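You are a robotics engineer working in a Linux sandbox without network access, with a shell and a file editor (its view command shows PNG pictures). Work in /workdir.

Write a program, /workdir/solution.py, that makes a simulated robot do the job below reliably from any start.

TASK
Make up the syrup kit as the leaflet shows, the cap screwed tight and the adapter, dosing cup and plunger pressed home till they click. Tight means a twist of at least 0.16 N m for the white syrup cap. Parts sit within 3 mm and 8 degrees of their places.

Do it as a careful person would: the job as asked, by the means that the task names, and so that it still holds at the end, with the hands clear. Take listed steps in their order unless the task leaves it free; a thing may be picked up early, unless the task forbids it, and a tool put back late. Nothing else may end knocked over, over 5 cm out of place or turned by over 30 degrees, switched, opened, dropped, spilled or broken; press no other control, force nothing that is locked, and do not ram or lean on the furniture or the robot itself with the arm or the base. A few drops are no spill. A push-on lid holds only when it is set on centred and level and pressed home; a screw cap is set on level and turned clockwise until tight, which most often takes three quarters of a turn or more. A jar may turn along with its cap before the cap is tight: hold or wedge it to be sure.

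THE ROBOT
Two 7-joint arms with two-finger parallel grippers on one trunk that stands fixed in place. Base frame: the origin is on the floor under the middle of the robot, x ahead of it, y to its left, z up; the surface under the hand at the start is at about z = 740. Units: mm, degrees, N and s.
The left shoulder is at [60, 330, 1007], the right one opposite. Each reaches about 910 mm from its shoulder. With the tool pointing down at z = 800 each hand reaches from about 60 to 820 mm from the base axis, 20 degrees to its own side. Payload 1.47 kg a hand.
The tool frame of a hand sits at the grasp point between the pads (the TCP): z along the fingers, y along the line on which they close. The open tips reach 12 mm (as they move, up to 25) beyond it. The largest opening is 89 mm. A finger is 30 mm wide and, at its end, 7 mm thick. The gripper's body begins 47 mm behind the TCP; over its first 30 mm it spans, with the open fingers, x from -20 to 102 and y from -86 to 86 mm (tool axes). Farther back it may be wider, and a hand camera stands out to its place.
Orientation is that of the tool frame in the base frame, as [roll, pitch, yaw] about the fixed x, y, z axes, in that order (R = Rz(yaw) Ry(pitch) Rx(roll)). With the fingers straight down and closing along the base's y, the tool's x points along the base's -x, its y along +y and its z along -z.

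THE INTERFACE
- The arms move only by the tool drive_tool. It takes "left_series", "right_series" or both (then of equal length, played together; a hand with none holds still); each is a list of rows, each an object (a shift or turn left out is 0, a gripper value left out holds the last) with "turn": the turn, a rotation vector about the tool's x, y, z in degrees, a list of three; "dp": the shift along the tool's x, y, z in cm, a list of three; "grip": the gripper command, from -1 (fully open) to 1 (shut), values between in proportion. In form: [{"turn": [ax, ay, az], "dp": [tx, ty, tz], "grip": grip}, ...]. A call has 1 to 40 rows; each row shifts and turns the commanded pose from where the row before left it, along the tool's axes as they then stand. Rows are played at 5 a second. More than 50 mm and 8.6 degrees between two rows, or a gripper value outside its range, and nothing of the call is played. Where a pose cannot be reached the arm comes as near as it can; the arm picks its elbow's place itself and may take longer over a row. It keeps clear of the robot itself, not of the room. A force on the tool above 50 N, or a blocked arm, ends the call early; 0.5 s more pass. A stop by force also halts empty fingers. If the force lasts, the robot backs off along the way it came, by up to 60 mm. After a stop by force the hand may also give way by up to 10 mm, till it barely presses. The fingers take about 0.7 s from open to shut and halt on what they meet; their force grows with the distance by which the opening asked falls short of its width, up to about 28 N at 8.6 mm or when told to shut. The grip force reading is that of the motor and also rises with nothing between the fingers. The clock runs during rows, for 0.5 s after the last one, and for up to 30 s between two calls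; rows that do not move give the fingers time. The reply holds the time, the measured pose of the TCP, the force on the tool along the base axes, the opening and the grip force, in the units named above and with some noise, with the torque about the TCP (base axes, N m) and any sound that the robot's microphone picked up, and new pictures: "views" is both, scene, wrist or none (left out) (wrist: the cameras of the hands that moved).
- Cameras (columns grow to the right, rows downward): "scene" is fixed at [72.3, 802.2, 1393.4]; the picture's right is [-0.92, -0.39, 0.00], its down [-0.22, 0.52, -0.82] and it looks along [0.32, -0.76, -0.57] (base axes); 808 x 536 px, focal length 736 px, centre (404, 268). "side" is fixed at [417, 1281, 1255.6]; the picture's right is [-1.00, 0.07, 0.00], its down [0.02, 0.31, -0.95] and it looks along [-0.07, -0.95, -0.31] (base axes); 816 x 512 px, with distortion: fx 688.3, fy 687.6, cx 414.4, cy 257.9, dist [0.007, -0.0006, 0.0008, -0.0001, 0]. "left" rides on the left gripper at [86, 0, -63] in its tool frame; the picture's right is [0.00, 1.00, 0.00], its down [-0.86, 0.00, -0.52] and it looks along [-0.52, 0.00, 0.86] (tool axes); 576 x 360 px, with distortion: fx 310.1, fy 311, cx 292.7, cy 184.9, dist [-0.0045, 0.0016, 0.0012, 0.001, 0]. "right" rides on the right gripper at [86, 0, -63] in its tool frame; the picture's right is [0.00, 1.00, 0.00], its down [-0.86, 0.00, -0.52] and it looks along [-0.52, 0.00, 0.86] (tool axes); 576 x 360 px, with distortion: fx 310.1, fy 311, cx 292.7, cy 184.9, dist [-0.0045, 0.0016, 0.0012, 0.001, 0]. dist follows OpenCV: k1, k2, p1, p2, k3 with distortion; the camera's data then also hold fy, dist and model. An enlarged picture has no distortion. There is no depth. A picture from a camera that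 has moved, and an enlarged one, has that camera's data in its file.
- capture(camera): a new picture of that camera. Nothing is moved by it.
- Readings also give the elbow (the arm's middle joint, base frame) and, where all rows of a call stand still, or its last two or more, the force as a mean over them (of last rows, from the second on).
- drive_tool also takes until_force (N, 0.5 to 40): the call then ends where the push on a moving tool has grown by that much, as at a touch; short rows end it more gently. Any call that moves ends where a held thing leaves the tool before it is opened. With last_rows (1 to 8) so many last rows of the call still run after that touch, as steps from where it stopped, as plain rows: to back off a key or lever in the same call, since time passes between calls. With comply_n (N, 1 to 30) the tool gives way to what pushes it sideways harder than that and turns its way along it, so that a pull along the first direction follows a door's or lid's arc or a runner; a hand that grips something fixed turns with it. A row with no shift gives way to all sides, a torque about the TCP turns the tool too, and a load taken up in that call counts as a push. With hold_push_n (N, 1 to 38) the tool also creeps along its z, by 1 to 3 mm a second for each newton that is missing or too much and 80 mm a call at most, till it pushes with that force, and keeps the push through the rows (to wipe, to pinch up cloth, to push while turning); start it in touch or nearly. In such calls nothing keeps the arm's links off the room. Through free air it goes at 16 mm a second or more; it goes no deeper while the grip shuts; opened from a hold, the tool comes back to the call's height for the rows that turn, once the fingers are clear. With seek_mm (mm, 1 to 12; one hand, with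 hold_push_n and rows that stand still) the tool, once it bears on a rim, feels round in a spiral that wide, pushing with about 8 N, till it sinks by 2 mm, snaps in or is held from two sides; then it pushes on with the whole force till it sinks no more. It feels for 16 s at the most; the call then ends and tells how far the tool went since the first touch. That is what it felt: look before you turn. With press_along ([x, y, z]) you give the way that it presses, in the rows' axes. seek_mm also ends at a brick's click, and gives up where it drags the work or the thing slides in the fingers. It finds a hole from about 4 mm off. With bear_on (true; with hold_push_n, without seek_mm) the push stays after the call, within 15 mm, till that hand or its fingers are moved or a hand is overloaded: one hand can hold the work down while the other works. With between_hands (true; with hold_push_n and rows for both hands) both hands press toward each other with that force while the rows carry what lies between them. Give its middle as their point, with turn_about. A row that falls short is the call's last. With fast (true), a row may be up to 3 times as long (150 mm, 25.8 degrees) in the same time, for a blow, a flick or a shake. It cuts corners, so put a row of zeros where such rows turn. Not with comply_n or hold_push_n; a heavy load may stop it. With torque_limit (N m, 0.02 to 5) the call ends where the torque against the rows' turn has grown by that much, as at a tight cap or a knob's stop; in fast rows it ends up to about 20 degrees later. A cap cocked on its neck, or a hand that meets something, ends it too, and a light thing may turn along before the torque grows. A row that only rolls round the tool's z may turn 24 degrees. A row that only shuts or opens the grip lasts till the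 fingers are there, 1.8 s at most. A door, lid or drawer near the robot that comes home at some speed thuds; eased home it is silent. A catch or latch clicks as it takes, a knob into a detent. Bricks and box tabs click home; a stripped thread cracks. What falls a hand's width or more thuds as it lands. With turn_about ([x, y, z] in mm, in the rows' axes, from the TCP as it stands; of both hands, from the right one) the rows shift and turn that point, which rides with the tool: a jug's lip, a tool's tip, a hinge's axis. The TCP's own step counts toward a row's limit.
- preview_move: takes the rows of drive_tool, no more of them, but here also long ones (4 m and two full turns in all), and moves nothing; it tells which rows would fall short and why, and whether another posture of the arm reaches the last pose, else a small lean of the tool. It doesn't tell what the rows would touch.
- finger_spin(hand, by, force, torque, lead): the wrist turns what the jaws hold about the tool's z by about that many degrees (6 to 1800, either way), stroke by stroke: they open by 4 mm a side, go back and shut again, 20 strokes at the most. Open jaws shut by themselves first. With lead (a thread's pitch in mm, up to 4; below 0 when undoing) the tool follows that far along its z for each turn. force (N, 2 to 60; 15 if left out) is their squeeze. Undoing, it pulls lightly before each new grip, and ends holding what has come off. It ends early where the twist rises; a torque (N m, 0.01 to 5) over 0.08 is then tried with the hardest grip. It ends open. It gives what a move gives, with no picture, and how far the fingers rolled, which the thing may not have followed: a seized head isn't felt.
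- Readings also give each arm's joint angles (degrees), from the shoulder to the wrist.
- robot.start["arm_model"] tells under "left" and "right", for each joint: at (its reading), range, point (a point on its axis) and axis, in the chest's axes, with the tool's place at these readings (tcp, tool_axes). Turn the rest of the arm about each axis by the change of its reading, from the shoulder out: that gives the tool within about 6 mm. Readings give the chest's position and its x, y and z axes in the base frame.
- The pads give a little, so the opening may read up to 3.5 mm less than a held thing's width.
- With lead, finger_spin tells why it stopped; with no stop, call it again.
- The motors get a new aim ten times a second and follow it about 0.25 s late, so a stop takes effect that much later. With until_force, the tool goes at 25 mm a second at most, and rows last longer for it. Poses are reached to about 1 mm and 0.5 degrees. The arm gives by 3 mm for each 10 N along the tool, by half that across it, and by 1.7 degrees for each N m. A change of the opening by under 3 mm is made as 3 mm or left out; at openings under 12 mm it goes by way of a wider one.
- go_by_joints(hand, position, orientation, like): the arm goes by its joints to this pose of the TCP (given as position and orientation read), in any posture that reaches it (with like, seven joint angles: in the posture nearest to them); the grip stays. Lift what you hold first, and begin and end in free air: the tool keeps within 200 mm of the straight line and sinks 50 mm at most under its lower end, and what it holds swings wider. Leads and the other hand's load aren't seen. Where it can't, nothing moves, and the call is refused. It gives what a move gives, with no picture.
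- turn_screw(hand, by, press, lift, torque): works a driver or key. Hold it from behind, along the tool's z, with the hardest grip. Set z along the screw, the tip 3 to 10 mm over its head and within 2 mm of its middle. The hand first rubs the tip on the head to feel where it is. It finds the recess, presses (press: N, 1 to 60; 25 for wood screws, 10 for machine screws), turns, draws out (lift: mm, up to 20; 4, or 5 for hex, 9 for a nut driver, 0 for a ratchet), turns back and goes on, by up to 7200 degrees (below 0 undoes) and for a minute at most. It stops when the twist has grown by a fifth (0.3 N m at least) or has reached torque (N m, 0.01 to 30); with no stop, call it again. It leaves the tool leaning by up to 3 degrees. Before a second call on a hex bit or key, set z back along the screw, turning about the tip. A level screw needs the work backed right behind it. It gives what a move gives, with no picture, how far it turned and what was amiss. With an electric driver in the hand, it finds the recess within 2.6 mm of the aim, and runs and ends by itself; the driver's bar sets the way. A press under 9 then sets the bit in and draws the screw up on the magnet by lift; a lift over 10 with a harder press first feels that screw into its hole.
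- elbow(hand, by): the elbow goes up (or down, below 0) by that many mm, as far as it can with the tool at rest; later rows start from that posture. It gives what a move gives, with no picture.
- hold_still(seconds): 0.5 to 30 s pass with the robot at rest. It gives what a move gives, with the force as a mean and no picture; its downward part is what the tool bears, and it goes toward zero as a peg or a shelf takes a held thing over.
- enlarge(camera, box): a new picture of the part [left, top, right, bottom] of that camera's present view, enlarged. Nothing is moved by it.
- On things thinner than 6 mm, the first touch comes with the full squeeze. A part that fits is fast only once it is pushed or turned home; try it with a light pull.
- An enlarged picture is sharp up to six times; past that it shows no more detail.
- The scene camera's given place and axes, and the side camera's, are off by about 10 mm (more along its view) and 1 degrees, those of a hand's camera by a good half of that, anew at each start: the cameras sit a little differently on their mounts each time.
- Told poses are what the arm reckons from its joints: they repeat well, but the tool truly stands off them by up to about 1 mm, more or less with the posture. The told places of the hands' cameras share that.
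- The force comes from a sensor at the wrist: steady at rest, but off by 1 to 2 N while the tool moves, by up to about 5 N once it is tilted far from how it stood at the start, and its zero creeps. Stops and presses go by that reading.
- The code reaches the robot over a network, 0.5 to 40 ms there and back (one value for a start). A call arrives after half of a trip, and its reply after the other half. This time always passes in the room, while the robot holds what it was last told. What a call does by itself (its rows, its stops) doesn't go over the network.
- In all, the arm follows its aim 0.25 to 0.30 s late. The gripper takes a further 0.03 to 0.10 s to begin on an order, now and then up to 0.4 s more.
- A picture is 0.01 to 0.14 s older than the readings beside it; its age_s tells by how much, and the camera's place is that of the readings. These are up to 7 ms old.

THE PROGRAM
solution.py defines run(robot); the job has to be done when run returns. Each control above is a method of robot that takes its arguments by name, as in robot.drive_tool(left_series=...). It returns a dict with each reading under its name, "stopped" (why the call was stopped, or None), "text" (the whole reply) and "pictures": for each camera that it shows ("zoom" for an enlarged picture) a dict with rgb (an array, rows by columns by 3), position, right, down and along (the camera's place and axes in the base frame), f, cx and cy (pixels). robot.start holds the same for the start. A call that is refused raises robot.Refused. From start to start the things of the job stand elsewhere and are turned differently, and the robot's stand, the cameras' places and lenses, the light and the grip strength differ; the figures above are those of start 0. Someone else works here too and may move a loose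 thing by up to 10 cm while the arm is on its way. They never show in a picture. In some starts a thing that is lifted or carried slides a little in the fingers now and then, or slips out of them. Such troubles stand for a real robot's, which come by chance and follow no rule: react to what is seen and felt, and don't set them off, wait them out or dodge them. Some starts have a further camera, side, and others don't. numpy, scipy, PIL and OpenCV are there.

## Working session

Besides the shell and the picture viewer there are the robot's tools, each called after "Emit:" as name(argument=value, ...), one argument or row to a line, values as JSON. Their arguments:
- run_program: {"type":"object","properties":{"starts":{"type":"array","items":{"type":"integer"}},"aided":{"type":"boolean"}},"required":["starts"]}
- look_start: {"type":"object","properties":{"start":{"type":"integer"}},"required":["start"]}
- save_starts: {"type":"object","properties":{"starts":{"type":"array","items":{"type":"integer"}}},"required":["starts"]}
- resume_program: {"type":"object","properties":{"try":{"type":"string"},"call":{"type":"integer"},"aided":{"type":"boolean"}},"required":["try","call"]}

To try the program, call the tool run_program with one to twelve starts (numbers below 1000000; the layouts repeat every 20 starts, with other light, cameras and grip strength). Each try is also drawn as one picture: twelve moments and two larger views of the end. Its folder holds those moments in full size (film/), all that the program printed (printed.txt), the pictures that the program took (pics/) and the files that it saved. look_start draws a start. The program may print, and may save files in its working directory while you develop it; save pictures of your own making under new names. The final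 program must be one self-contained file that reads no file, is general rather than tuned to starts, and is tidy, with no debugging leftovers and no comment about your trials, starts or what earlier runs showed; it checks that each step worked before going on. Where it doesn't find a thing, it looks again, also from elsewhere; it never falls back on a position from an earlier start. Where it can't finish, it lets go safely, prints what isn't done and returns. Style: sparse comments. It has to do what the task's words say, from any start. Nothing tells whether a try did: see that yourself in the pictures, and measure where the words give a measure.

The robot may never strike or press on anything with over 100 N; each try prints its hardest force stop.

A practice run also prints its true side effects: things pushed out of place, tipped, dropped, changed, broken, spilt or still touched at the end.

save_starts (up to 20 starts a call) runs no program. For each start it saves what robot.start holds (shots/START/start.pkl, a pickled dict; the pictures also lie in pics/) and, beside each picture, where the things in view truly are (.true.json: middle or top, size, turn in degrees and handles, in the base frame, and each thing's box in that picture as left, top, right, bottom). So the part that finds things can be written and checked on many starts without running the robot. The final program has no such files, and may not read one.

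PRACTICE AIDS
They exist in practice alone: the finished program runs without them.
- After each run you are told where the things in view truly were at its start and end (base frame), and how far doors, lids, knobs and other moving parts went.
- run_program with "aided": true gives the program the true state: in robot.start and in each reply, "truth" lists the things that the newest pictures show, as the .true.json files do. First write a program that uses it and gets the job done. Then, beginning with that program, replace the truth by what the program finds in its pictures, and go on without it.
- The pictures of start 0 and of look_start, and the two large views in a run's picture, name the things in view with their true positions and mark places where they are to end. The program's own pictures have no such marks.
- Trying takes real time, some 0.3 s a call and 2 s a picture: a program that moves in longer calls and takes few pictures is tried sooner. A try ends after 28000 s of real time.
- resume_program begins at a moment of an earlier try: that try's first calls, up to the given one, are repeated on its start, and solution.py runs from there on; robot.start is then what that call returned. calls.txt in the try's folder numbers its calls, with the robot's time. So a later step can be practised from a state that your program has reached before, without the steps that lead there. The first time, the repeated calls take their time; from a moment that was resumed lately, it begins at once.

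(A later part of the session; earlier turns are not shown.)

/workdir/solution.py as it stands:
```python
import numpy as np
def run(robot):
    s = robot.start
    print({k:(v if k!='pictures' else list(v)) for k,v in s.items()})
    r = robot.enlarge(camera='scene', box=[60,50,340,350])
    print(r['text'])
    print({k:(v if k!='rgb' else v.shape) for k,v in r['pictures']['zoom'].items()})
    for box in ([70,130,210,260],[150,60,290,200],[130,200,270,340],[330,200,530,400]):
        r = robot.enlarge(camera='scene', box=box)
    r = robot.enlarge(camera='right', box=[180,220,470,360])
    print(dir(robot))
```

View /workdir/view/m_scene_0.png

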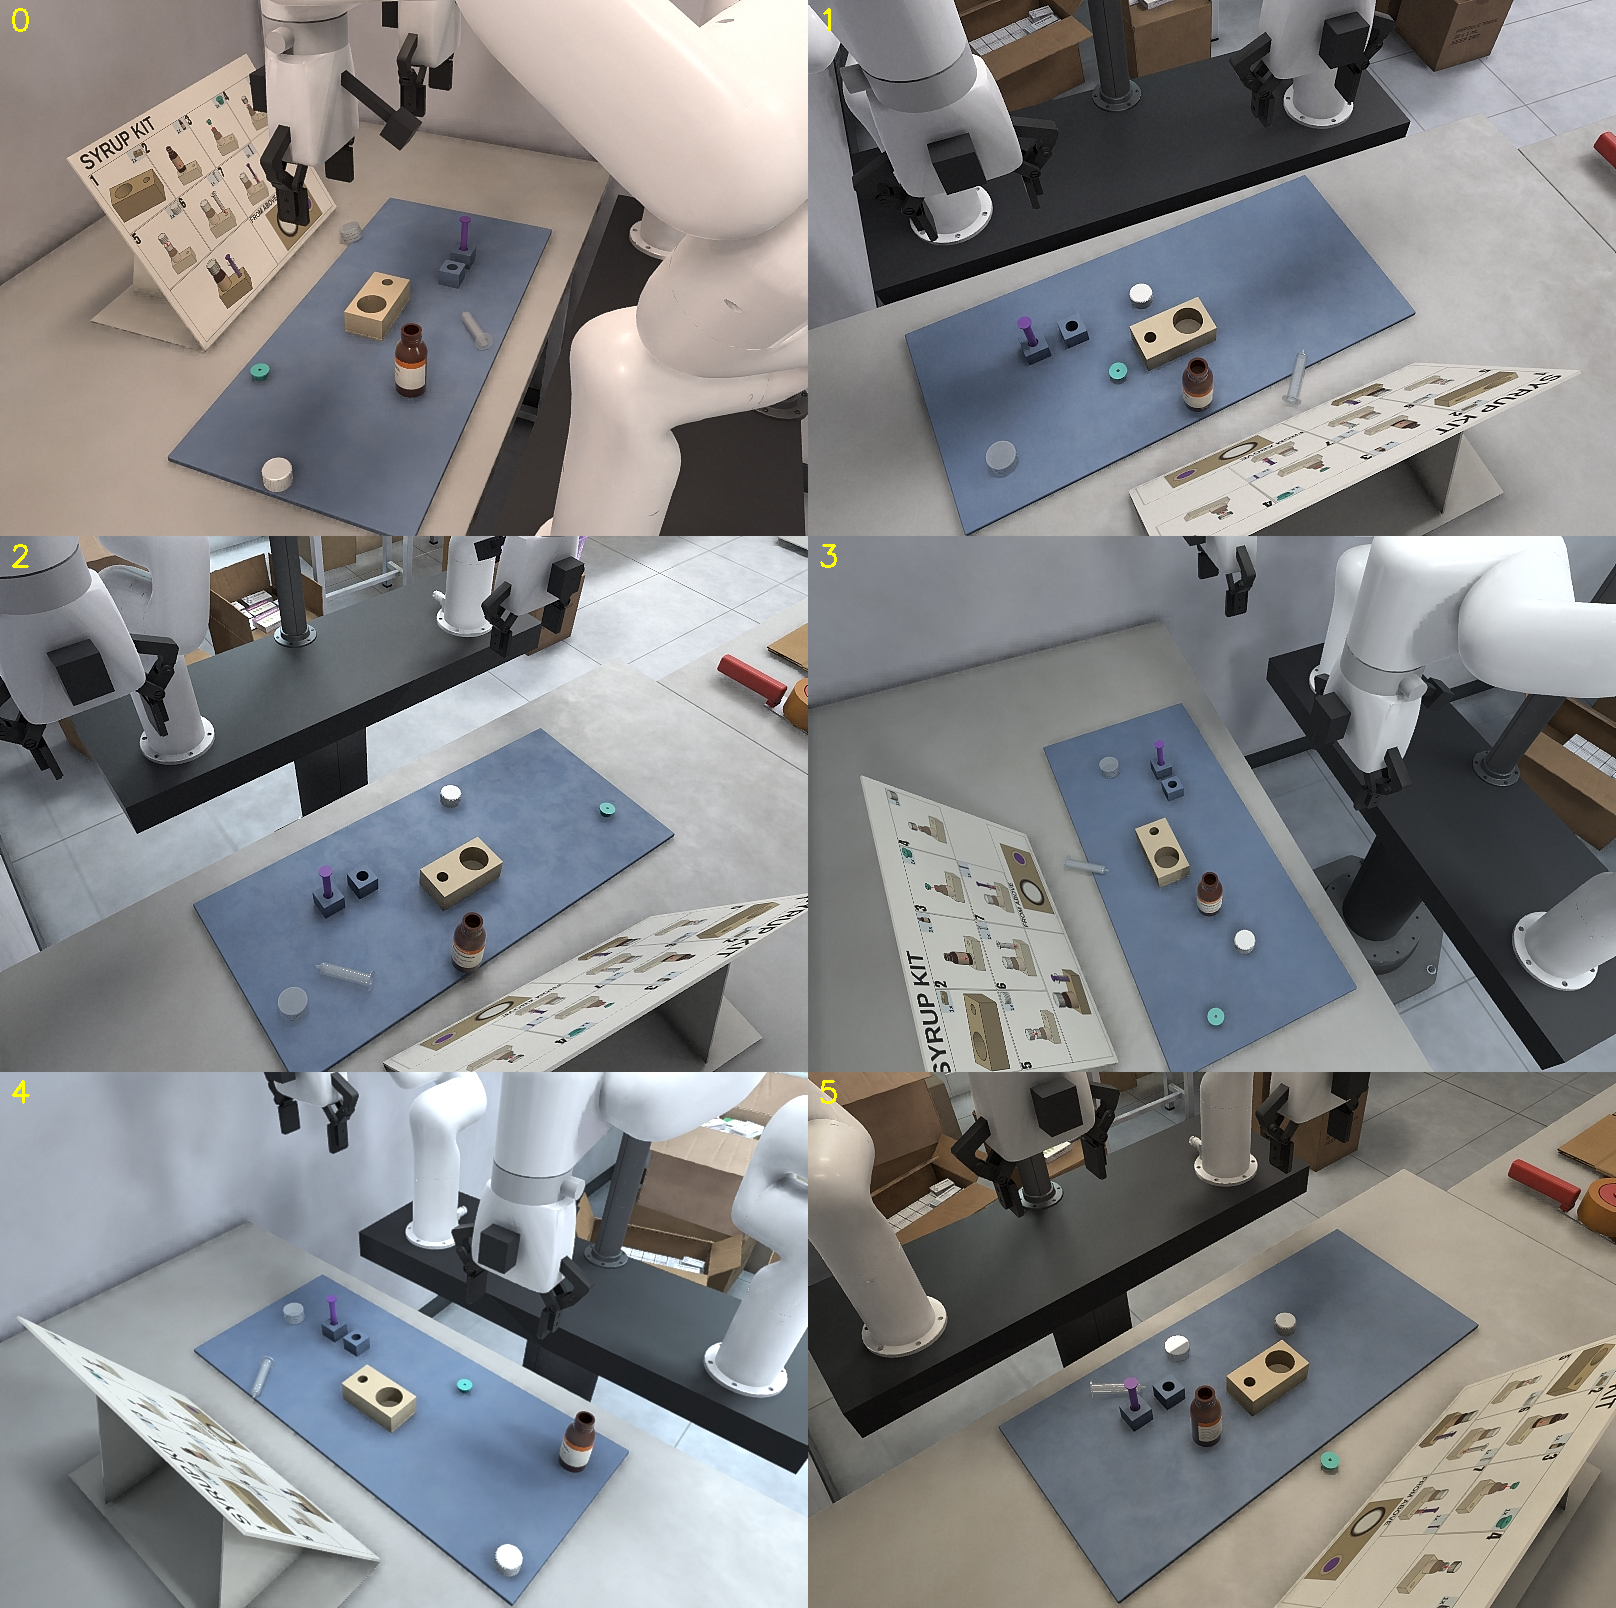

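View /workdir/view/m_scene_1.png

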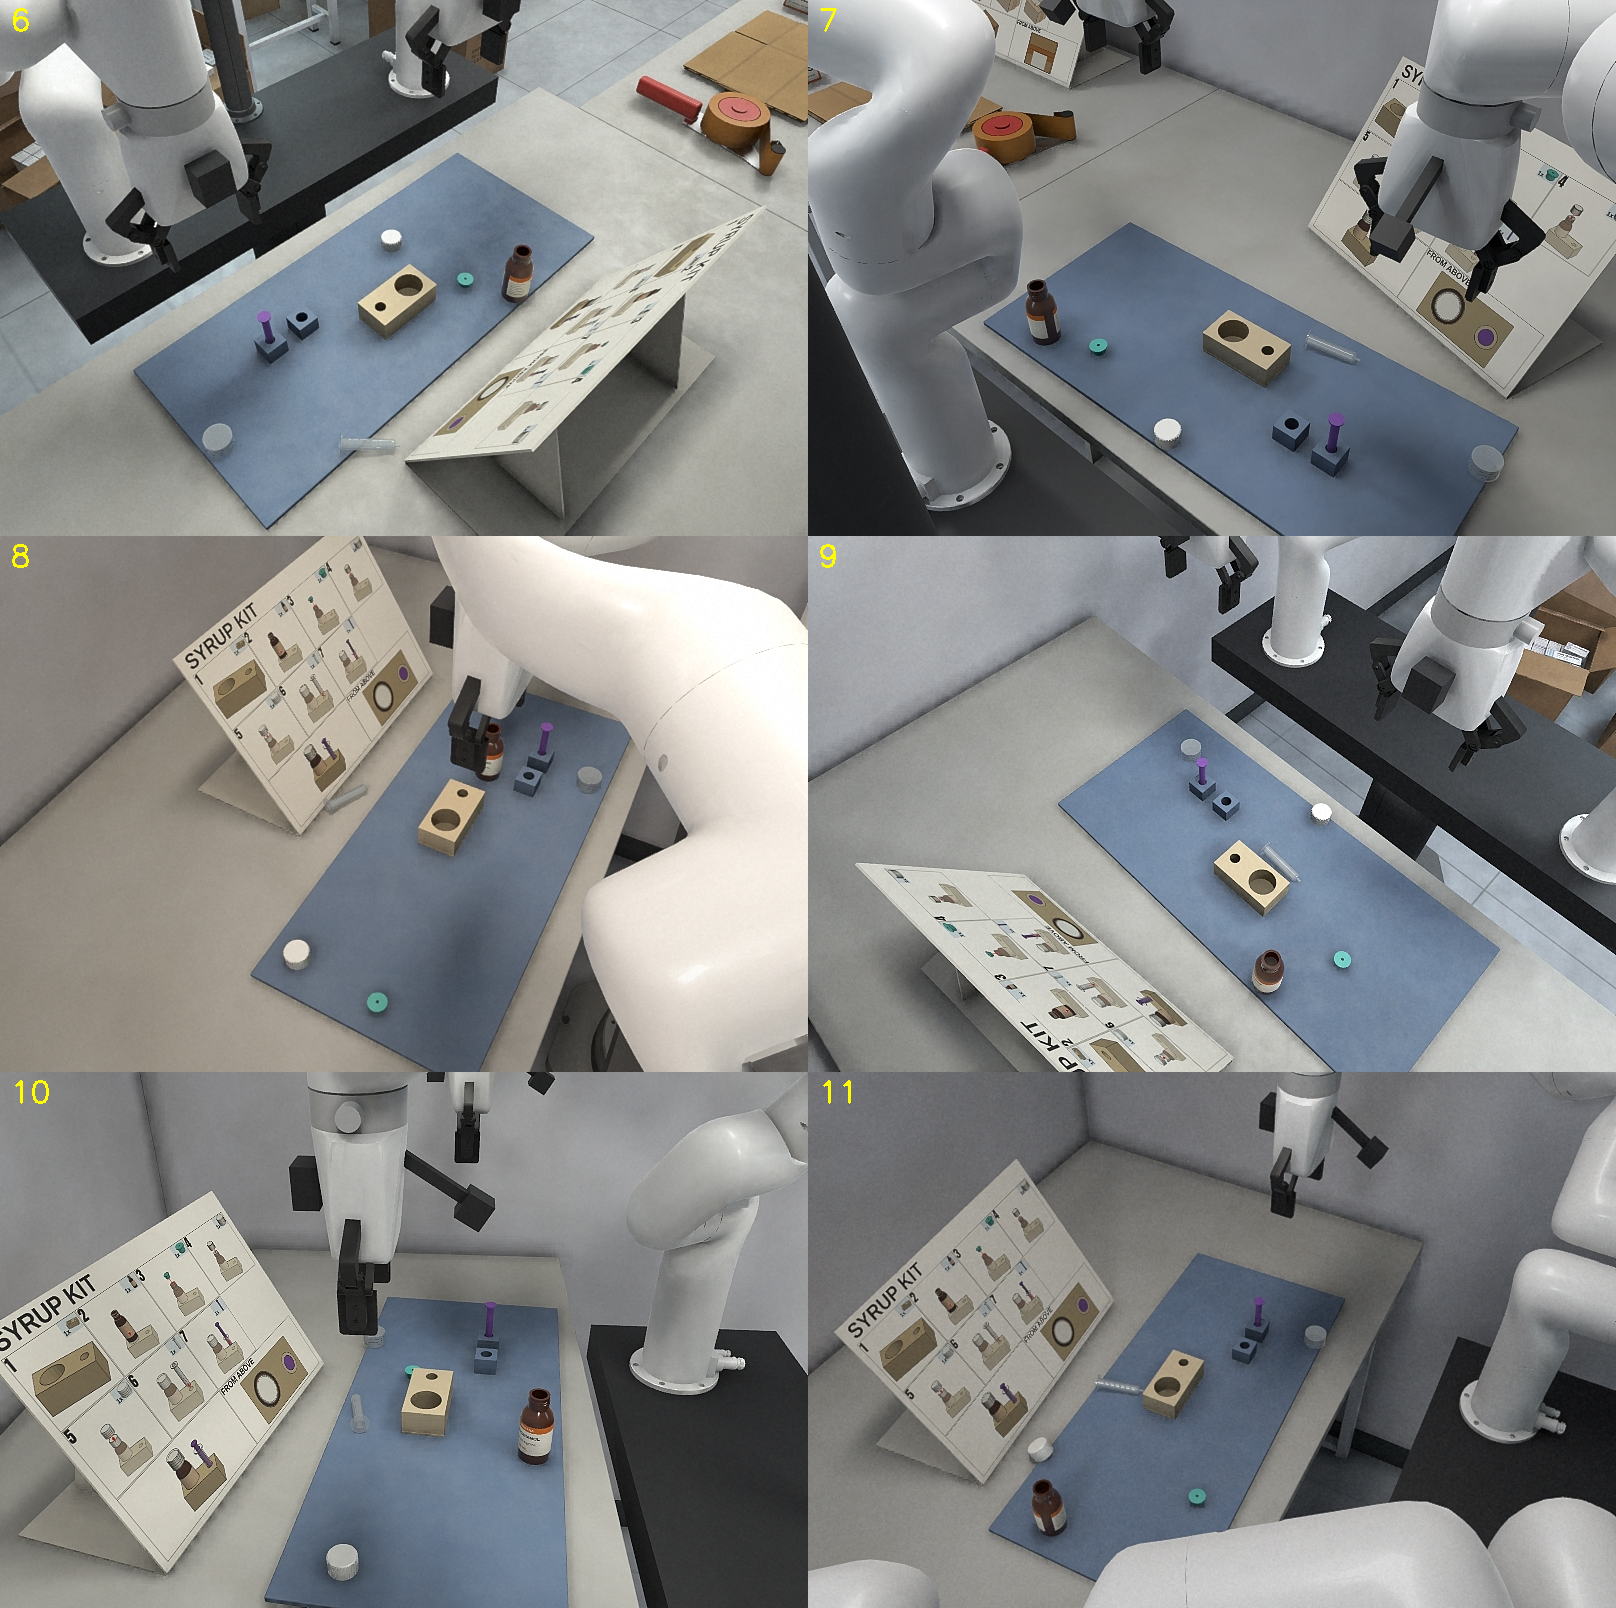

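View /workdir/view/m_scene_2.png

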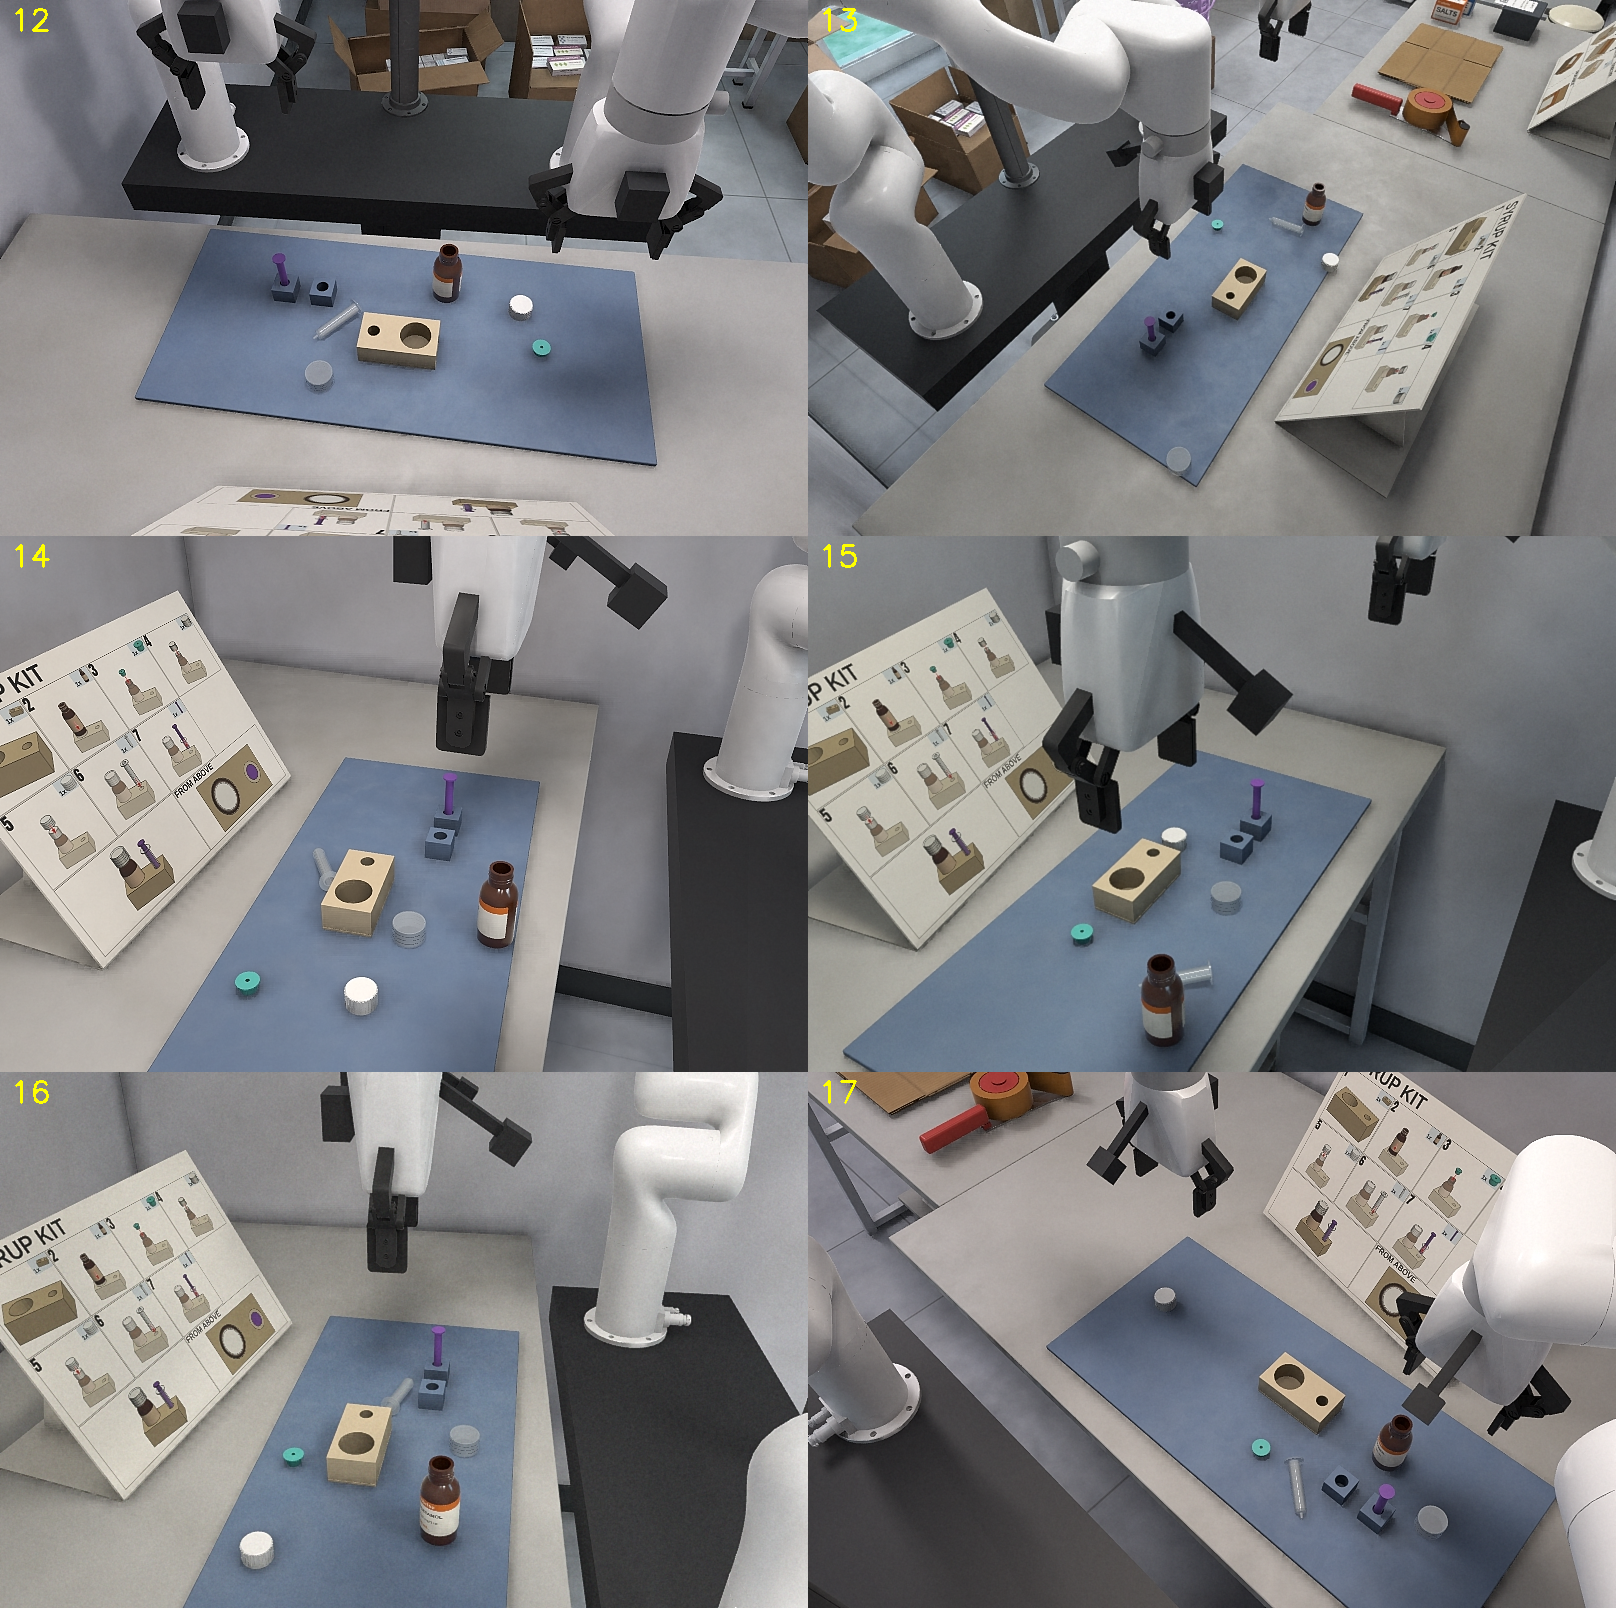

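```bash
cd /workdir; mkdir -p dev; cat > dev/base0.py <<'EOF'
import numpy as np, time, os, pickle
import cv2
from scipy.spatial.transform import Rotation as Rot
np.set_printoptions(precision=2, suppress=True, linewidth=160)
def rv(v): return Rot.from_rotvec(np.asarray(v,float), degrees=True).as_matrix()
def down(psi, tilt=0):
    # tool x toward azimuth psi; tilt>0 leans the fingers toward +x (camera rises)
    return rv([0,0,psi]) @ np.diag([1.,-1,-1]) @ rv([0,tilt,0])
class B:
    def __init__(s, robot):
        s.r=robot; s.last=robot.start
    def pose(s,h):
        return np.array(s.last[h+'_position'],float), Rot.from_euler('xyz', s.last[h+'_orientation'], degrees=True).as_matrix()
    def rows(s,h,p1,R1,step=40,astep=8,start=None):
        p0,R0=start or s.pose(h)
        w=Rot.from_matrix(R0.T@R1).as_rotvec(degrees=True)
        n=max(1,int(np.ceil(max(np.linalg.norm(p1-p0)/step,np.linalg.norm(w)/astep))))
        out=[];R=R0
        for i in range(n):
            out.append({'dp':(R.T@(p1-p0)/n/10).tolist(),'turn':(w/n).tolist()})
            R=R@rv(w/n)
        return out
    def drive(s,h,rows,show=False,**k):
        for i in range(0,len(rows),40):
            r=s.r.drive_tool(**{h+'_series':rows[i:i+40]},**k); s.last=r
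            if r['stopped']: break
        if show: print(r['text'])
        else: s.brief(h)
        return r
    def brief(s,h):
        r=s.last
        extra=[l for l in r['text'].split('\n') if not l.startswith(('time','left_','right_','chest'))]
        print(' ',h[0],'t',r['time'],r[h+'_position'],r[h+'_orientation'],'F',r[h+'_force'],'T',r[h+'_torque'],'w',r[h+'_width'],r[h+'_finger_force'],'q',[round(x) for x in r[h+'_joint angles']],r['stopped'] or '',*extra)
    def move(s,h,p,R=None,step=40,**k):
        if R is None: R=s.pose(h)[1]
        return s.drive(h,s.rows(h,np.array(p,float),R,step),**k)
    def grip(s,h,w,**k):
        return s.drive(h,[{'grip':float(np.clip(1-2*w/88.8,-1,1))}],**k)
    def zoom(s,h,P,half):
        p,R=s.pose(h)
        c=p+R@[86,0,-63]; A=R@np.array([[0,1,0],[-.8555,0,-.5178],[-.5178,0,.8555]]).T
        q=A.T@(np.array(P)-c); u=292.7+310.1*q[0]/q[2]; v=184.9+311*q[1]/q[2]
        hv=max(30,310*half/q[2]); hu=hv*1.6
        u=np.clip(u,hu,576-hu); v=np.clip(v,hv,360-hv)
        return s.r.enlarge(camera=h,box=[int(u-hu),int(v-hv),int(u+hu),int(v+hv)])
def T(robot):
    return {t['name'].split()[-1]:t for t in robot.start['truth']}
EOF
cat > dev/e1.py <<'EOF'
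def run(robot):
    print(os.getcwd(), os.listdir('.'), os.path.exists('/workdir/dev'))
    b=B(robot); t=T(robot)
    h='left'
    p,R=b.pose(h)
    b.drive(h,[{'dp':[0,0,2]}],show=True)
    b.drive(h,[{'dp':[0,0,0]}])
    b.drive(h,[{'dp':[4,0,0],'turn':[0,0,-8]}])
    b.drive(h,[{'dp':[0,0,0]}])
    print('expect shift-first', p+R@[40,0,20])
    print(robot.preview_move(left_series=[{'dp':[0,0,10]},{'turn':[0,0,90]},{'dp':[-60,0,0]}]))
    print(robot.preview_move(left_series=[{'dp':[0,0,10]},{'turn':[0,0,-90]}]))
    b.move('right',[350,-330,1050])
    def look(h,P,psi,tilt,d,half):
        R=down(psi,tilt); al=R@np.array([-.5178,0,.8555])
        p=np.array(P)-al*d-R@[86,0,-63]
        b.move(h,p,R); b.move(h,p,R)
        r=b.zoom(h,P,half); print(r['text'], list(r))
    for n,d,half in (('adapter',190,20),('cap',190,24),('bottle',260,60),('holder',260,40)):
        P=t[n]['centre']
        b.move(h,b.pose(h)[0]*[1,1,0]+[0,0,950])
        R=down(-140,-0)
        b.move(h,[P[0],P[1],950],R)
        look(h,P,-140,20 if n!='holder' else -10,d,half)
    b.move(h,b.pose(h)[0]*[1,1,0]+[0,0,1000])
    b.move(h,[400,350,1050],down(-140))
    h='right'
    for n,d,half in (('cup',190,24),('plunger',260,55),('barrel',220,40)):
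        P=t[n]['centre']
        b.move(h,b.pose(h)[0]*[1,1,0]+[0,0,950])
        R=down(150,-0)
        b.move(h,[P[0],P[1],950],R)
        look(h,P,150,20 if n!='barrel' else -10,d,half)
    for w in (60,40,20,10,0):
        b.grip(h,w); robot.capture(camera=h)
EOF
cat dev/base0.py dev/e1.py > solution.py
```

```text
(no output)
```

Emit:
run_program(
  starts=[12],
  aided=true,
)

```text
start 12: the program ran to its end; ended at 44 s after 54 calls; force stops 0; side effects: none; picture: runs/003_start12/film.png
truly, at the start (base frame, mm): beige kit holder middle [451.0, 43.0, 766.0], turned -93.0 degrees; brown syrup bottle middle [351.0, 102.0, 795.0], turned -47.0 degrees; oral syringe barrel middle [423.0, -48.0, 758.0], turned -134.0 degrees; teal neck adapter middle [441.0, 234.0, 754.0], turned -175.0 degrees; white syrup cap middle [376.0, 208.0, 758.0], turned -53.0 degrees; clear dosing cup middle [509.0, -56.0, 759.0], turned 81.0 degrees; purple plunger middle [373.0, -128.0, 788.0], turned -93.0 degrees; syrup work board middle [421.0, 45.0, 757.0], turned -93.0 degrees; syrup leaflet middle [744.0, 62.0, 873.0], turned -87.0 degrees
truly, at the end (base frame, mm): beige kit holder middle [451.0, 43.0, 766.0], turned -93.0 degrees; brown syrup bottle middle [351.0, 102.0, 795.0], turned -47.0 degrees; oral syringe barrel middle [423.0, -48.0, 758.0], turned -134.0 degrees; teal neck adapter middle [441.0, 234.0, 754.0], turned -175.0 degrees; white syrup cap middle [376.0, 208.0, 758.0], turned -53.0 degrees; clear dosing cup middle [509.0, -56.0, 759.0], turned 81.0 degrees; purple plunger middle [373.0, -128.0, 788.0], turned -93.0 degrees; syrup work board middle [421.0, 45.0, 757.0], turned -93.0 degrees; syrup leaflet middle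 [744.0, 62.0, 873.0], turned -87.0 degrees
  r t 35.0 [381.0, -133.1, 954.4] [-179.7, -20.0, 149.9] F [0.5, 0.5, -0.4] T [-0.06, 0.09, 0.03] w 88.7 0.1 q [80, -13, -54, 127, 6, 72, -125]  right joints allow a turn about the tool's z of: [300.0, -110.0] stops so far: 1
2.74 times; it has an f, cx and cy of its own ['stopped', 'text', '2.74 times; it has an f, cx and cy of its own', 'truth', 'pictures']
  r t 35.8 [380.9, -133.1, 950.1] [-179.7, -20.0, 149.9] F [0.6, 0.3, -0.3] T [-0.04, 0.1, 0.03] w 88.7 0.0 q [80, -13, -54, 128, 6, 72, -125]  right joints allow a turn about the tool's z of: [300.0, -110.0] stops so far: 1
  r t 37.3 [422.2, -46.7, 950.7] [179.7, -0.1, 150.0] F [-0.2, -0.1, -0.1] T [0.02, -0.02, 0.0] w 88.7 0.0 q [83, -1, -45, 121, -1, 60, -111]  right joints allow a turn about the tool's z of: [280.0, -60.0] stops so far: 1
  r t 38.4 [381.3, -24.9, 876.5] [-179.7, 10.0, 150.0] F [-0.4, -0.2, 0.3] T [0.04, -0.06, 0.02] w 88.7 0.1 q [86, 1, -39, 133, -13, 45, -94]  right joints allow a turn about the tool's z of: [270.0, -80.0] stops so far: 1
  r t 39.1 [379.4, -22.8, 876.5] [-179.8, 9.9, 150.1] F [-0.3, -0.2, 0.1] T [0.02, -0.04, 0.01] w 88.7 0.1 q [86, 1, -38, 133, -13, 45, -94]  right joints allow a turn about the tool's z of: [320.0, -80.0] stops so far: 1
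3.21 times; it has an f, cx and cy of its own ['stopped', 'text', '3.21 times; it has an f, cx and cy of its own', 'truth', 'pictures']
  r t 40.3 [379.3, -22.7, 876.6] [179.9, 10.3, 150.0] F [-0.3, -0.1, 0.2] T [0.0, -0.04, 0.01] w 59.9 0.1 q [86, 1, -38, 133, -13, 45, -93]  right joints allow a turn about the tool's z of: [320.0, -80.0] stops so far: 1
  r t 41.5 [379.3, -22.7, 876.5] [179.9, 10.3, 150.0] F [-0.2, -0.1, 0.2] T [0.01, -0.03, 0.01] w 40.0 0.0 q [86, 1, -38, 133, -13, 45, -93]  right joints allow a turn about the tool's z of: [320.0, -80.0] stops so far: 1
  r t 42.4 [379.3, -22.7, 876.5] [179.9, 10.3, 150.0] F [-0.3, -0.1, -0.1] T [0.0, -0.05, 0.01] w 20.0 0.0 q [86, 1, -38, 133, -13, 45, -93]  right joints allow a turn about the tool's z of: [320.0, -80.0] stops so far: 1
  r t 43.4 [379.3, -22.7, 876.5] [179.9, 10.3, 150.0] F [-0.3, -0.2, -0.1] T [0.01, -0.05, 0.01] w 10.1 0.1 q [86, 1, -38, 133, -13, 45, -93]  right joints allow a turn about the tool's z of: [320.0, -80.0] stops so far: 1
  r t 44.3 [379.3, -22.7, 876.5] [179.9, 10.3, 150.0] F [-0.2, -0.1, 0.0] T [0.0, -0.03, 0.01] w 0.0 22.0 q [86, 1, -38, 133, -13, 45, -93]  right joints allow a turn about the tool's z of: [320.0, -80.0] stops so far: 1
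```

```bash
cd /workdir; d=$(ls -d runs/* | tail -1); cat $d/printed.txt | cut -c1-420; ls $d/pics | grep png | tr '\n' ' '
```

```text
/workdir/runs/003_start12 ['.link', 'solution.py', 'printed.txt', 'pics'] True
time: 0.8
left_position: [470.1, 254.1, 994.3]
left_orientation: [179.9, 0.0, -179.9]
left_force: [0.3, -0.1, 0.4]
left_torque: [0.0, 0.04, 0.0]
left_width: 88.7
left_finger_force: 0.1
left_joint angles: [86.7, -30.9, -64.3, 122.6, -28.8, 74.1, -145.4]
left_elbow: [100.1, 462.9, 1270.0]
right_position: [371.3, -125.9, 1090.2]
right_orientation: [-179.9, 0.1, -179.8]
right_force: [0.0, 0.0, 0.0]
right_torque: [-0.01, -0.01, 0.0]
right_width: 88.7
right_finger_force: 0.1
right_joint angles: [60.0, -22.3, -21.2, 117.0, -8.1, 84.0, -139.1]
right_elbow: [43.9, -396.0, 1297.0]
left joints allow a turn about the tool's z of: [60.0, -340.0]
chest position: [0.2, -0.0, 1007.1]
chest axes: [[1.0, 0.0, 0.0], [0.0, 1.0, 0.0], [0.0, 0.0, 1.0]]
  l t 1.5 [469.7, 254.3, 994.1] [180.0, 0.0, -179.9] F [0.0, -0.2, 0.2] T [0.03, 0.0, 0.0] w 88.7 0.0 q [86, -31, -64, 123, -29, 74, -145]  left joints allow a turn about the tool's z of: [60.0, -340.0]
  l t 2.3 [429.3, 254.1, 994.7] [-180.0, 0.1, -172.0] F [0.2, 0.2, -0.2] T [-0.02, 0.04, 0.01] w 88.7 0.1 q [77, -36, -54, 130, -30, 75, -134]  left joints allow a turn about the tool's z of: [70.0, -330.0]
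  l t 3.0 [429.5, 254.3, 994.3] [180.0, -0.1, -172.1] F [0.0, -0.2, 0.0] T [0.03, 0.0, 0.0] w 88.7 0.1 q [78, -36, -54, 130, -29, 75, -135]  left joints allow a turn about the tool's z of: [70.0, -330.0]
expect shift-first [429.5  254.43 994.3 ]
{'stopped': None, 'text': 'left hand would fall short: row 2, 3 (row 2: joint 2, 7 at its end (1 is at the shoulder); short by 1.0 mm and 15.0 degrees; no clear posture reaches the last pose from here)', 'left hand would fall short': 'row 2, 3 (row 2: joint 2, 7 at its end (1 is at the shoulder); short by 1.0 mm and 15.0 degrees; no clear posture reaches the last pose from here)', 'truth': [{'name': 'beige kit holder
{'stopped': None, 'text': 'every row is in reach', 'every row is in reach': '', 'truth': [{'name': 'beige kit holder', 'centre': [451.0, 43.0, 766.0], 'size': [104.0, 56.0, 36.0], 'yaw': -93.0, 'tilt': 0, 'foot_top_z': [748.0, 784.0]}, {'name': 'brown syrup bottle', 'centre': [351.0, 102.0, 795.0], 'size': [40.0, 40.0, 94.0], 'yaw': -47.0, 'tilt': 0, 'foot_top_z': [748.0, 842.0]}, {'name': 'oral syringe barrel', 'cen
  r t 4.8 [349.0, -330.5, 1049.1] [-180.0, 0.0, -179.8] F [0.3, -0.1, -0.2] T [0.01, 0.04, 0.0] w 88.7 0.1 q [47, -47, -32, 135, -22, 87, -155]  right joints allow a turn about the tool's z of: [360.0, -80.0]
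  l t 5.7 [429.6, 253.9, 949.3] [179.9, -0.1, -172.1] F [-0.1, 0.1, -0.3] T [-0.02, -0.02, 0.01] w 88.7 0.0 q [79, -35, -59, 135, -32, 68, -134]  left joints allow a turn about the tool's z of: [60.0, -330.0]
  l t 7.3 [440.9, 234.6, 950.7] [180.0, 0.0, -139.9] F [0.0, -0.2, 0.0] T [0.03, 0.01, 0.0] w 88.7 0.1 q [76, -25, -56, 133, -23, 64, -106]  left joints allow a turn about the tool's z of: [100.0, -300.0]
  l t 8.6 [459.3, 248.4, 851.7] [-180.0, -20.1, -140.1] F [0.5, 0.7, 0.3] T [-0.08, 0.06, 0.02] w 88.7 0.0 q [116, -24, -108, 126, -9, 60, -125]  left joints allow a turn about the tool's z of: [90.0, -320.0]
  l t 9.3 [457.7, 248.2, 851.6] [180.0, -20.0, -140.2] F [0.7, 0.2, 0.6] T [-0.01, 0.09, -0.02] w 88.7 0.1 q [115, -24, -107, 127, -9, 60, -125]  left joints allow a turn about the tool's z of: [90.0, -310.0]
5.52 times; it has an f, cx and cy of its own ['stopped', 'text', '5.52 times; it has an f, cx and cy of its own', 'truth', 'pictures']
  l t 10.5 [456.9, 247.7, 949.7] [-179.7, -19.5, -139.8] F [0.5, 0.0, 0.4] T [0.0, 0.05, -0.01] w 88.7 0.1 q [94, -16, -85, 120, 0, 74, -128]  left joints allow a turn about the tool's z of: [100.0, -350.0]
  l t 11.6 [376.2, 209.0, 951.4] [-179.9, -0.2, -139.9] F [0.3, 0.4, -0.1] T [-0.04, 0.06, 0.0] w 88.7 0.0 q [67, -33, -41, 142, -23, 66, -99]  left joints allow a turn about the tool's z of: [110.0, -300.0]
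  l t 12.8 [392.9, 222.4, 855.0] [179.6, -20.3, -140.3] F [0.6, 0.6, -0.3] T [-0.09, 0.1, 0.01] w 88.7 0.2 q [90, -15, -79, 140, 1, 56, -128]  left joints allow a turn about the tool's z of: [90.0, -310.0]
  l t 13.6 [393.1, 222.0, 856.4] [180.0, -19.9, -139.9] F [0.5, 0.2, 0.2] T [-0.02, 0.07, -0.01] w 88.7 0.0 q [88, -16, -77, 140, 0, 56, -127]  left joints allow a turn about the tool's z of: [90.0, -310.0]
4.60 times; it has an f, cx and cy of its own ['stopped', 'text', '4.60 times; it has an f, cx and cy of its own', 'truth', 'pictures']
  l t 14.7 [392.6, 221.7, 950.1] [-179.8, -19.8, -139.9] F [0.6, -0.2, 0.7] T [0.04, 0.07, -0.02] w 88.7 0.0 q [75, -26, -60, 132, -6, 72, -118]  left joints allow a turn about the tool's z of: [110.0, -310.0]
  l t 16.1 [351.5, 102.0, 949.5] [180.0, 0.2, -140.0] F [0.1, 0.3, -0.2] T [-0.04, 0.02, -0.01] w 88.7 0.1 q [76, -22, -35, 138, -15, 61, -90]  left joints allow a turn about the tool's z of: [120.0, -280.0]
  l t 17.2 [357.5, 107.5, 962.1] [-179.9, -20.1, -139.9] F [0.6, 0.4, 0.7] T [-0.03, 0.07, 0.0] w 88.7 0.0 q [80, -21, -50, 132, 4, 67, -108]  left joints allow a turn about the tool's z of: [130.0, -290.0]
  l t 18.0 [358.4, 108.5, 960.8] [-179.9, -20.1, -139.9] F [0.3, 0.2, 0.5] T [-0.01, 0.03, 0.0] w 88.7 0.0 q [80, -20, -50, 132, 4, 67, -108]  left joints allow a turn about the tool's z of: [130.0, -290.0]
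2.50 times; it has an f, cx and cy of its own ['stopped', 'text', '2.50 times; it has an f, cx and cy of its own', 'truth', 'pictures']
  l t 18.7 [357.7, 108.0, 950.4] [180.0, -20.1, -139.9] F [0.6, 0.3, 0.4] T [-0.03, 0.07, 0.0] w 88.7 0.0 q [81, -20, -50, 133, 4, 66, -109]  left joints allow a turn about the tool's z of: [130.0, -290.0]
  l t 19.9 [451.9, 42.2, 950.0] [179.6, -0.2, -140.2] F [0.3, 0.0, 0.1] T [0.02, 0.04, 0.01] w 88.7 0.1 q [84, 6, -49, 115, 6, 62, -108]  left joints allow a turn about the tool's z of: [60.0, -320.0]
  l t 21.0 [392.5, -4.9, 914.0] [-179.7, 10.0, -139.9] F [-0.2, -0.1, -0.1] T [0.03, -0.03, 0.0] w 88.7 0.2 q [92, 5, -43, 122, -8, 54, -86]  left joints allow a turn about the tool's z of: [90.0, -310.0]
  l t 21.8 [392.5, -5.7, 914.7] [179.8, 10.3, -140.0] F [-0.1, -0.2, -0.5] T [0.04, -0.02, 0.01] w 88.7 0.2 q [92, 5, -43, 122, -8, 54, -87]  left joints allow a turn about the tool's z of: [90.0, -310.0]
3.78 times; it has an f, cx and cy of its own ['stopped', 'text', '3.78 times; it has an f, cx and cy of its own', 'truth', 'pictures']
  l t 22.9 [393.0, -5.1, 1000.3] [-180.0, 10.2, -140.0] F [0.0, -0.2, 0.3] T [0.02, 0.01, 0.01] w 88.7 0.1 q [91, -1, -41, 113, -12, 68, -86]  left joints allow a turn about the tool's z of: [90.0, -260.0]
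  l t 25.3 [399.9, 349.5, 1049.2] [-179.8, -0.2, -140.3] F [0.1, -0.2, 0.0] T [0.03, 0.01, 0.0] w 88.7 0.0 q [71, -52, -49, 126, -36, 93, -107]  left joints allow a turn about the tool's z of: [110.0, -320.0]
  r t 26.4 [348.8, -329.4, 949.8] [-179.6, -0.2, -179.7] F [-0.1, 0.0, -0.2] T [0.0, -0.01, 0.0] w 88.7 0.1 q [46, -47, -39, 150, -29, 72, -154]  right joints allow a turn about the tool's z of: [360.0, -60.0] the right forearm leant on something, up to 18 N
  r t 27.2 [350.5, -328.2, 950.3] [-179.8, 0.0, 179.8] F [0.1, 0.0, 0.0] T [0.01, 0.01, 0.0] w 88.7 0.0 q [46, -46, -39, 150, -28, 72, -153] stopped in row 2 (right hand): the arm was blocked; the commanded pose is now the measured one right joints allow a turn about the tool's z of: [360.0, -70.0] the right forearm leant on something, up to 28 N stops so far: 1 stopped in row 2 (right hand): the arm was blocked; the
  r t 29.7 [528.4, -66.6, 856.4] [-179.9, -19.9, 150.2] F [0.6, 0.1, -0.4] T [-0.01, 0.1, 0.02] w 88.7 0.0 q [55, 35, -41, 95, 38, 76, -148]  right joints allow a turn about the tool's z of: [340.0, -30.0] the right forearm leant on something, up to 6 N stops so far: 1
  r t 30.4 [528.4, -67.7, 857.0] [179.9, -19.9, 149.7] F [0.6, 0.1, -0.4] T [-0.01, 0.11, 0.02] w 88.7 0.0 q [55, 35, -41, 95, 38, 76, -148]  right joints allow a turn about the tool's z of: [340.0, -30.0] stops so far: 1
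4.60 times; it has an f, cx and cy of its own ['stopped', 'text', '4.60 times; it has an f, cx and cy of its own', 'truth', 'pictures']
  r t 31.6 [527.6, -68.1, 949.9] [180.0, -20.1, 149.7] F [0.0, 0.8, -0.9] T [-0.1, 0.05, 0.03] w 88.7 0.0 q [56, 29, -43, 88, 34, 87, -143]  right joints allow a turn about the tool's z of: [330.0, -30.0] stops so far: 1
  r t 33.1 [373.7, -128.0, 949.8] [179.4, 0.2, 149.9] F [-0.2, 0.0, -0.3] T [-0.02, -0.03, 0.0] w 88.7 0.1 q [74, -23, -38, 138, -16, 61, -104]  right joints allow a turn about the tool's z of: [290.0, -110.0] stops so far: 1
  r t 34.3 [380.8, -131.7, 954.4] [-179.7, -20.1, 150.0] F [0.3, 0.3, -0.5] T [-0.03, 0.07, 0.02] w 88.7 0.1 q [80, -13, -54, 127, 6, 72, -125]  right joints allow a turn about the tool's z of: [300.0, -110.0] stops so far: 1
  r t 35.0 [381.0, -133.1, 954.4] [-179.7, -20.0, 149.9] F [0.5, 0.5, -0.4] T [-0.06, 0.09, 0.03] w 88.7 0.1 q [80, -13, -54, 127, 6, 72, -125]  right joints allow a turn about the tool's z of: [300.0, -110.0] stops so far: 1
2.74 times; it has an f, cx and cy of its own ['stopped', 'text', '2.74 times; it has an f, cx and cy of its own', 'truth', 'pictures']
  r t 35.8 [380.9, -133.1, 950.1] [-179.7, -20.0, 149.9] F [0.6, 0.3, -0.3] T [-0.04, 0.1, 0.03] w 88.7 0.0 q [80, -13, -54, 128, 6, 72, -125]  right joints allow a turn about the tool's z of: [300.0, -110.0] stops so far: 1
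  r t 37.3 [422.2, -46.7, 950.7] [179.7, -0.1, 150.0] F [-0.2, -0.1, -0.1] T [0.02, -0.02, 0.0] w 88.7 0.0 q [83, -1, -45, 121, -1, 60, -111]  right joints allow a turn about the tool's z of: [280.0, -60.0] stops so far: 1
  r t 38.4 [381.3, -24.9, 876.5] [-179.7, 10.0, 150.0] F [-0.4, -0.2, 0.3] T [0.04, -0.06, 0.02] w 88.7 0.1 q [86, 1, -39, 133, -13, 45, -94]  right joints allow a turn about the tool's z of: [270.0, -80.0] stops so far: 1
  r t 39.1 [379.4, -22.8, 876.5] [-179.8, 9.9, 150.1] F [-0.3, -0.2, 0.1] T [0.02, -0.04, 0.01] w 88.7 0.1 q [86, 1, -38, 133, -13, 45, -94]  right joints allow a turn about the tool's z of: [320.0, -80.0] stops so far: 1
3.21 times; it has an f, cx and cy of its own ['stopped', 'text', '3.21 times; it has an f, cx and cy of its own', 'truth', 'pictures']
  r t 40.3 [379.3, -22.7, 876.6] [179.9, 10.3, 150.0] F [-0.3, -0.1, 0.2] T [0.0, -0.04, 0.01] w 59.9 0.1 q [86, 1, -38, 133, -13, 45, -93]  right joints allow a turn about the tool's z of: [320.0, -80.0] stops so far: 1
  r t 41.5 [379.3, -22.7, 876.5] [179.9, 10.3, 150.0] F [-0.2, -0.1, 0.2] T [0.01, -0.03, 0.01] w 40.0 0.0 q [86, 1, -38, 133, -13, 45, -93]  right joints allow a turn about the tool's z of: [320.0, -80.0] stops so far: 1
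  r t 42.4 [379.3, -22.7, 876.5] [179.9, 10.3, 150.0] F [-0.3, -0.1, -0.1] T [0.0, -0.05, 0.01] w 20.0 0.0 q [86, 1, -38, 133, -13, 45, -93]  right joints allow a turn about the tool's z of: [320.0, -80.0] stops so far: 1
  r t 43.4 [379.3, -22.7, 876.5] [179.9, 10.3, 150.0] F [-0.3, -0.2, -0.1] T [0.01, -0.05, 0.01] w 10.1 0.1 q [86, 1, -38, 133, -13, 45, -93]  right joints allow a turn about the tool's z of: [320.0, -80.0] stops so far: 1
  r t 44.3 [379.3, -22.7, 876.5] [179.9, 10.3, 150.0] F [-0.2, -0.1, 0.0] T [0.0, -0.03, 0.01] w 0.0 22.0 q [86, 1, -38, 133, -13, 45, -93]  right joints allow a turn about the tool's z of: [320.0, -80.0] stops so far: 1
000_left.png 000_right.png 000_scene.png 000_side.png 013_zoom.png 019_zoom.png 025_zoom.png 030_zoom.png 039_zoom.png 045_zoom.png 050_zoom.png 053_right.png 055_right.png 057_right.png 059_right.png 061_right.png 
```

```bash
cd /workdir; cat > /tmp/sheet.py <<'EOF'
import sys, cv2, numpy as np
out, cols, w = sys.argv[1], int(sys.argv[2]), int(sys.argv[3])
ims=[]
for f in sys.argv[4:]:
    im=cv2.imread(f); h=int(w*0.625) if im.shape[1]==576 or True else 0
    s=min(w/im.shape[1],h/im.shape[0]); im=cv2.resize(im,None,fx=s,fy=s,interpolation=cv2.INTER_AREA)
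    c=np.zeros((h,w,3),np.uint8); c[:im.shape[0],:im.shape[1]]=im[:h,:w]
    cv2.putText(c,f.split('/')[-1][:-4],(4,14),0,.45,(0,255,255),1); ims.append(c)
while len(ims)%cols: ims.append(np.zeros_like(ims[0]))
cv2.imwrite(out,np.vstack([np.hstack(ims[i:i+cols]) for i in range(0,len(ims),cols)]))
EOF
cp /tmp/sheet.py dev/sheet.py; python3 dev/sheet.py view/a.png 3 576 runs/003_start12/pics/0{13,19,25,30,39,45,50}_zoom.png runs/003_start12/pics/0{55,61}_right.png; ls runs/003_start12/film
```

```text
00_0s.png
01_6s.png
02_6s.png
03_12s.png
04_17s.png
05_23s.png
06_23s.png
07_30s.png
08_35s.png
09_40s.png
10_40s.png
11_44s.png
```

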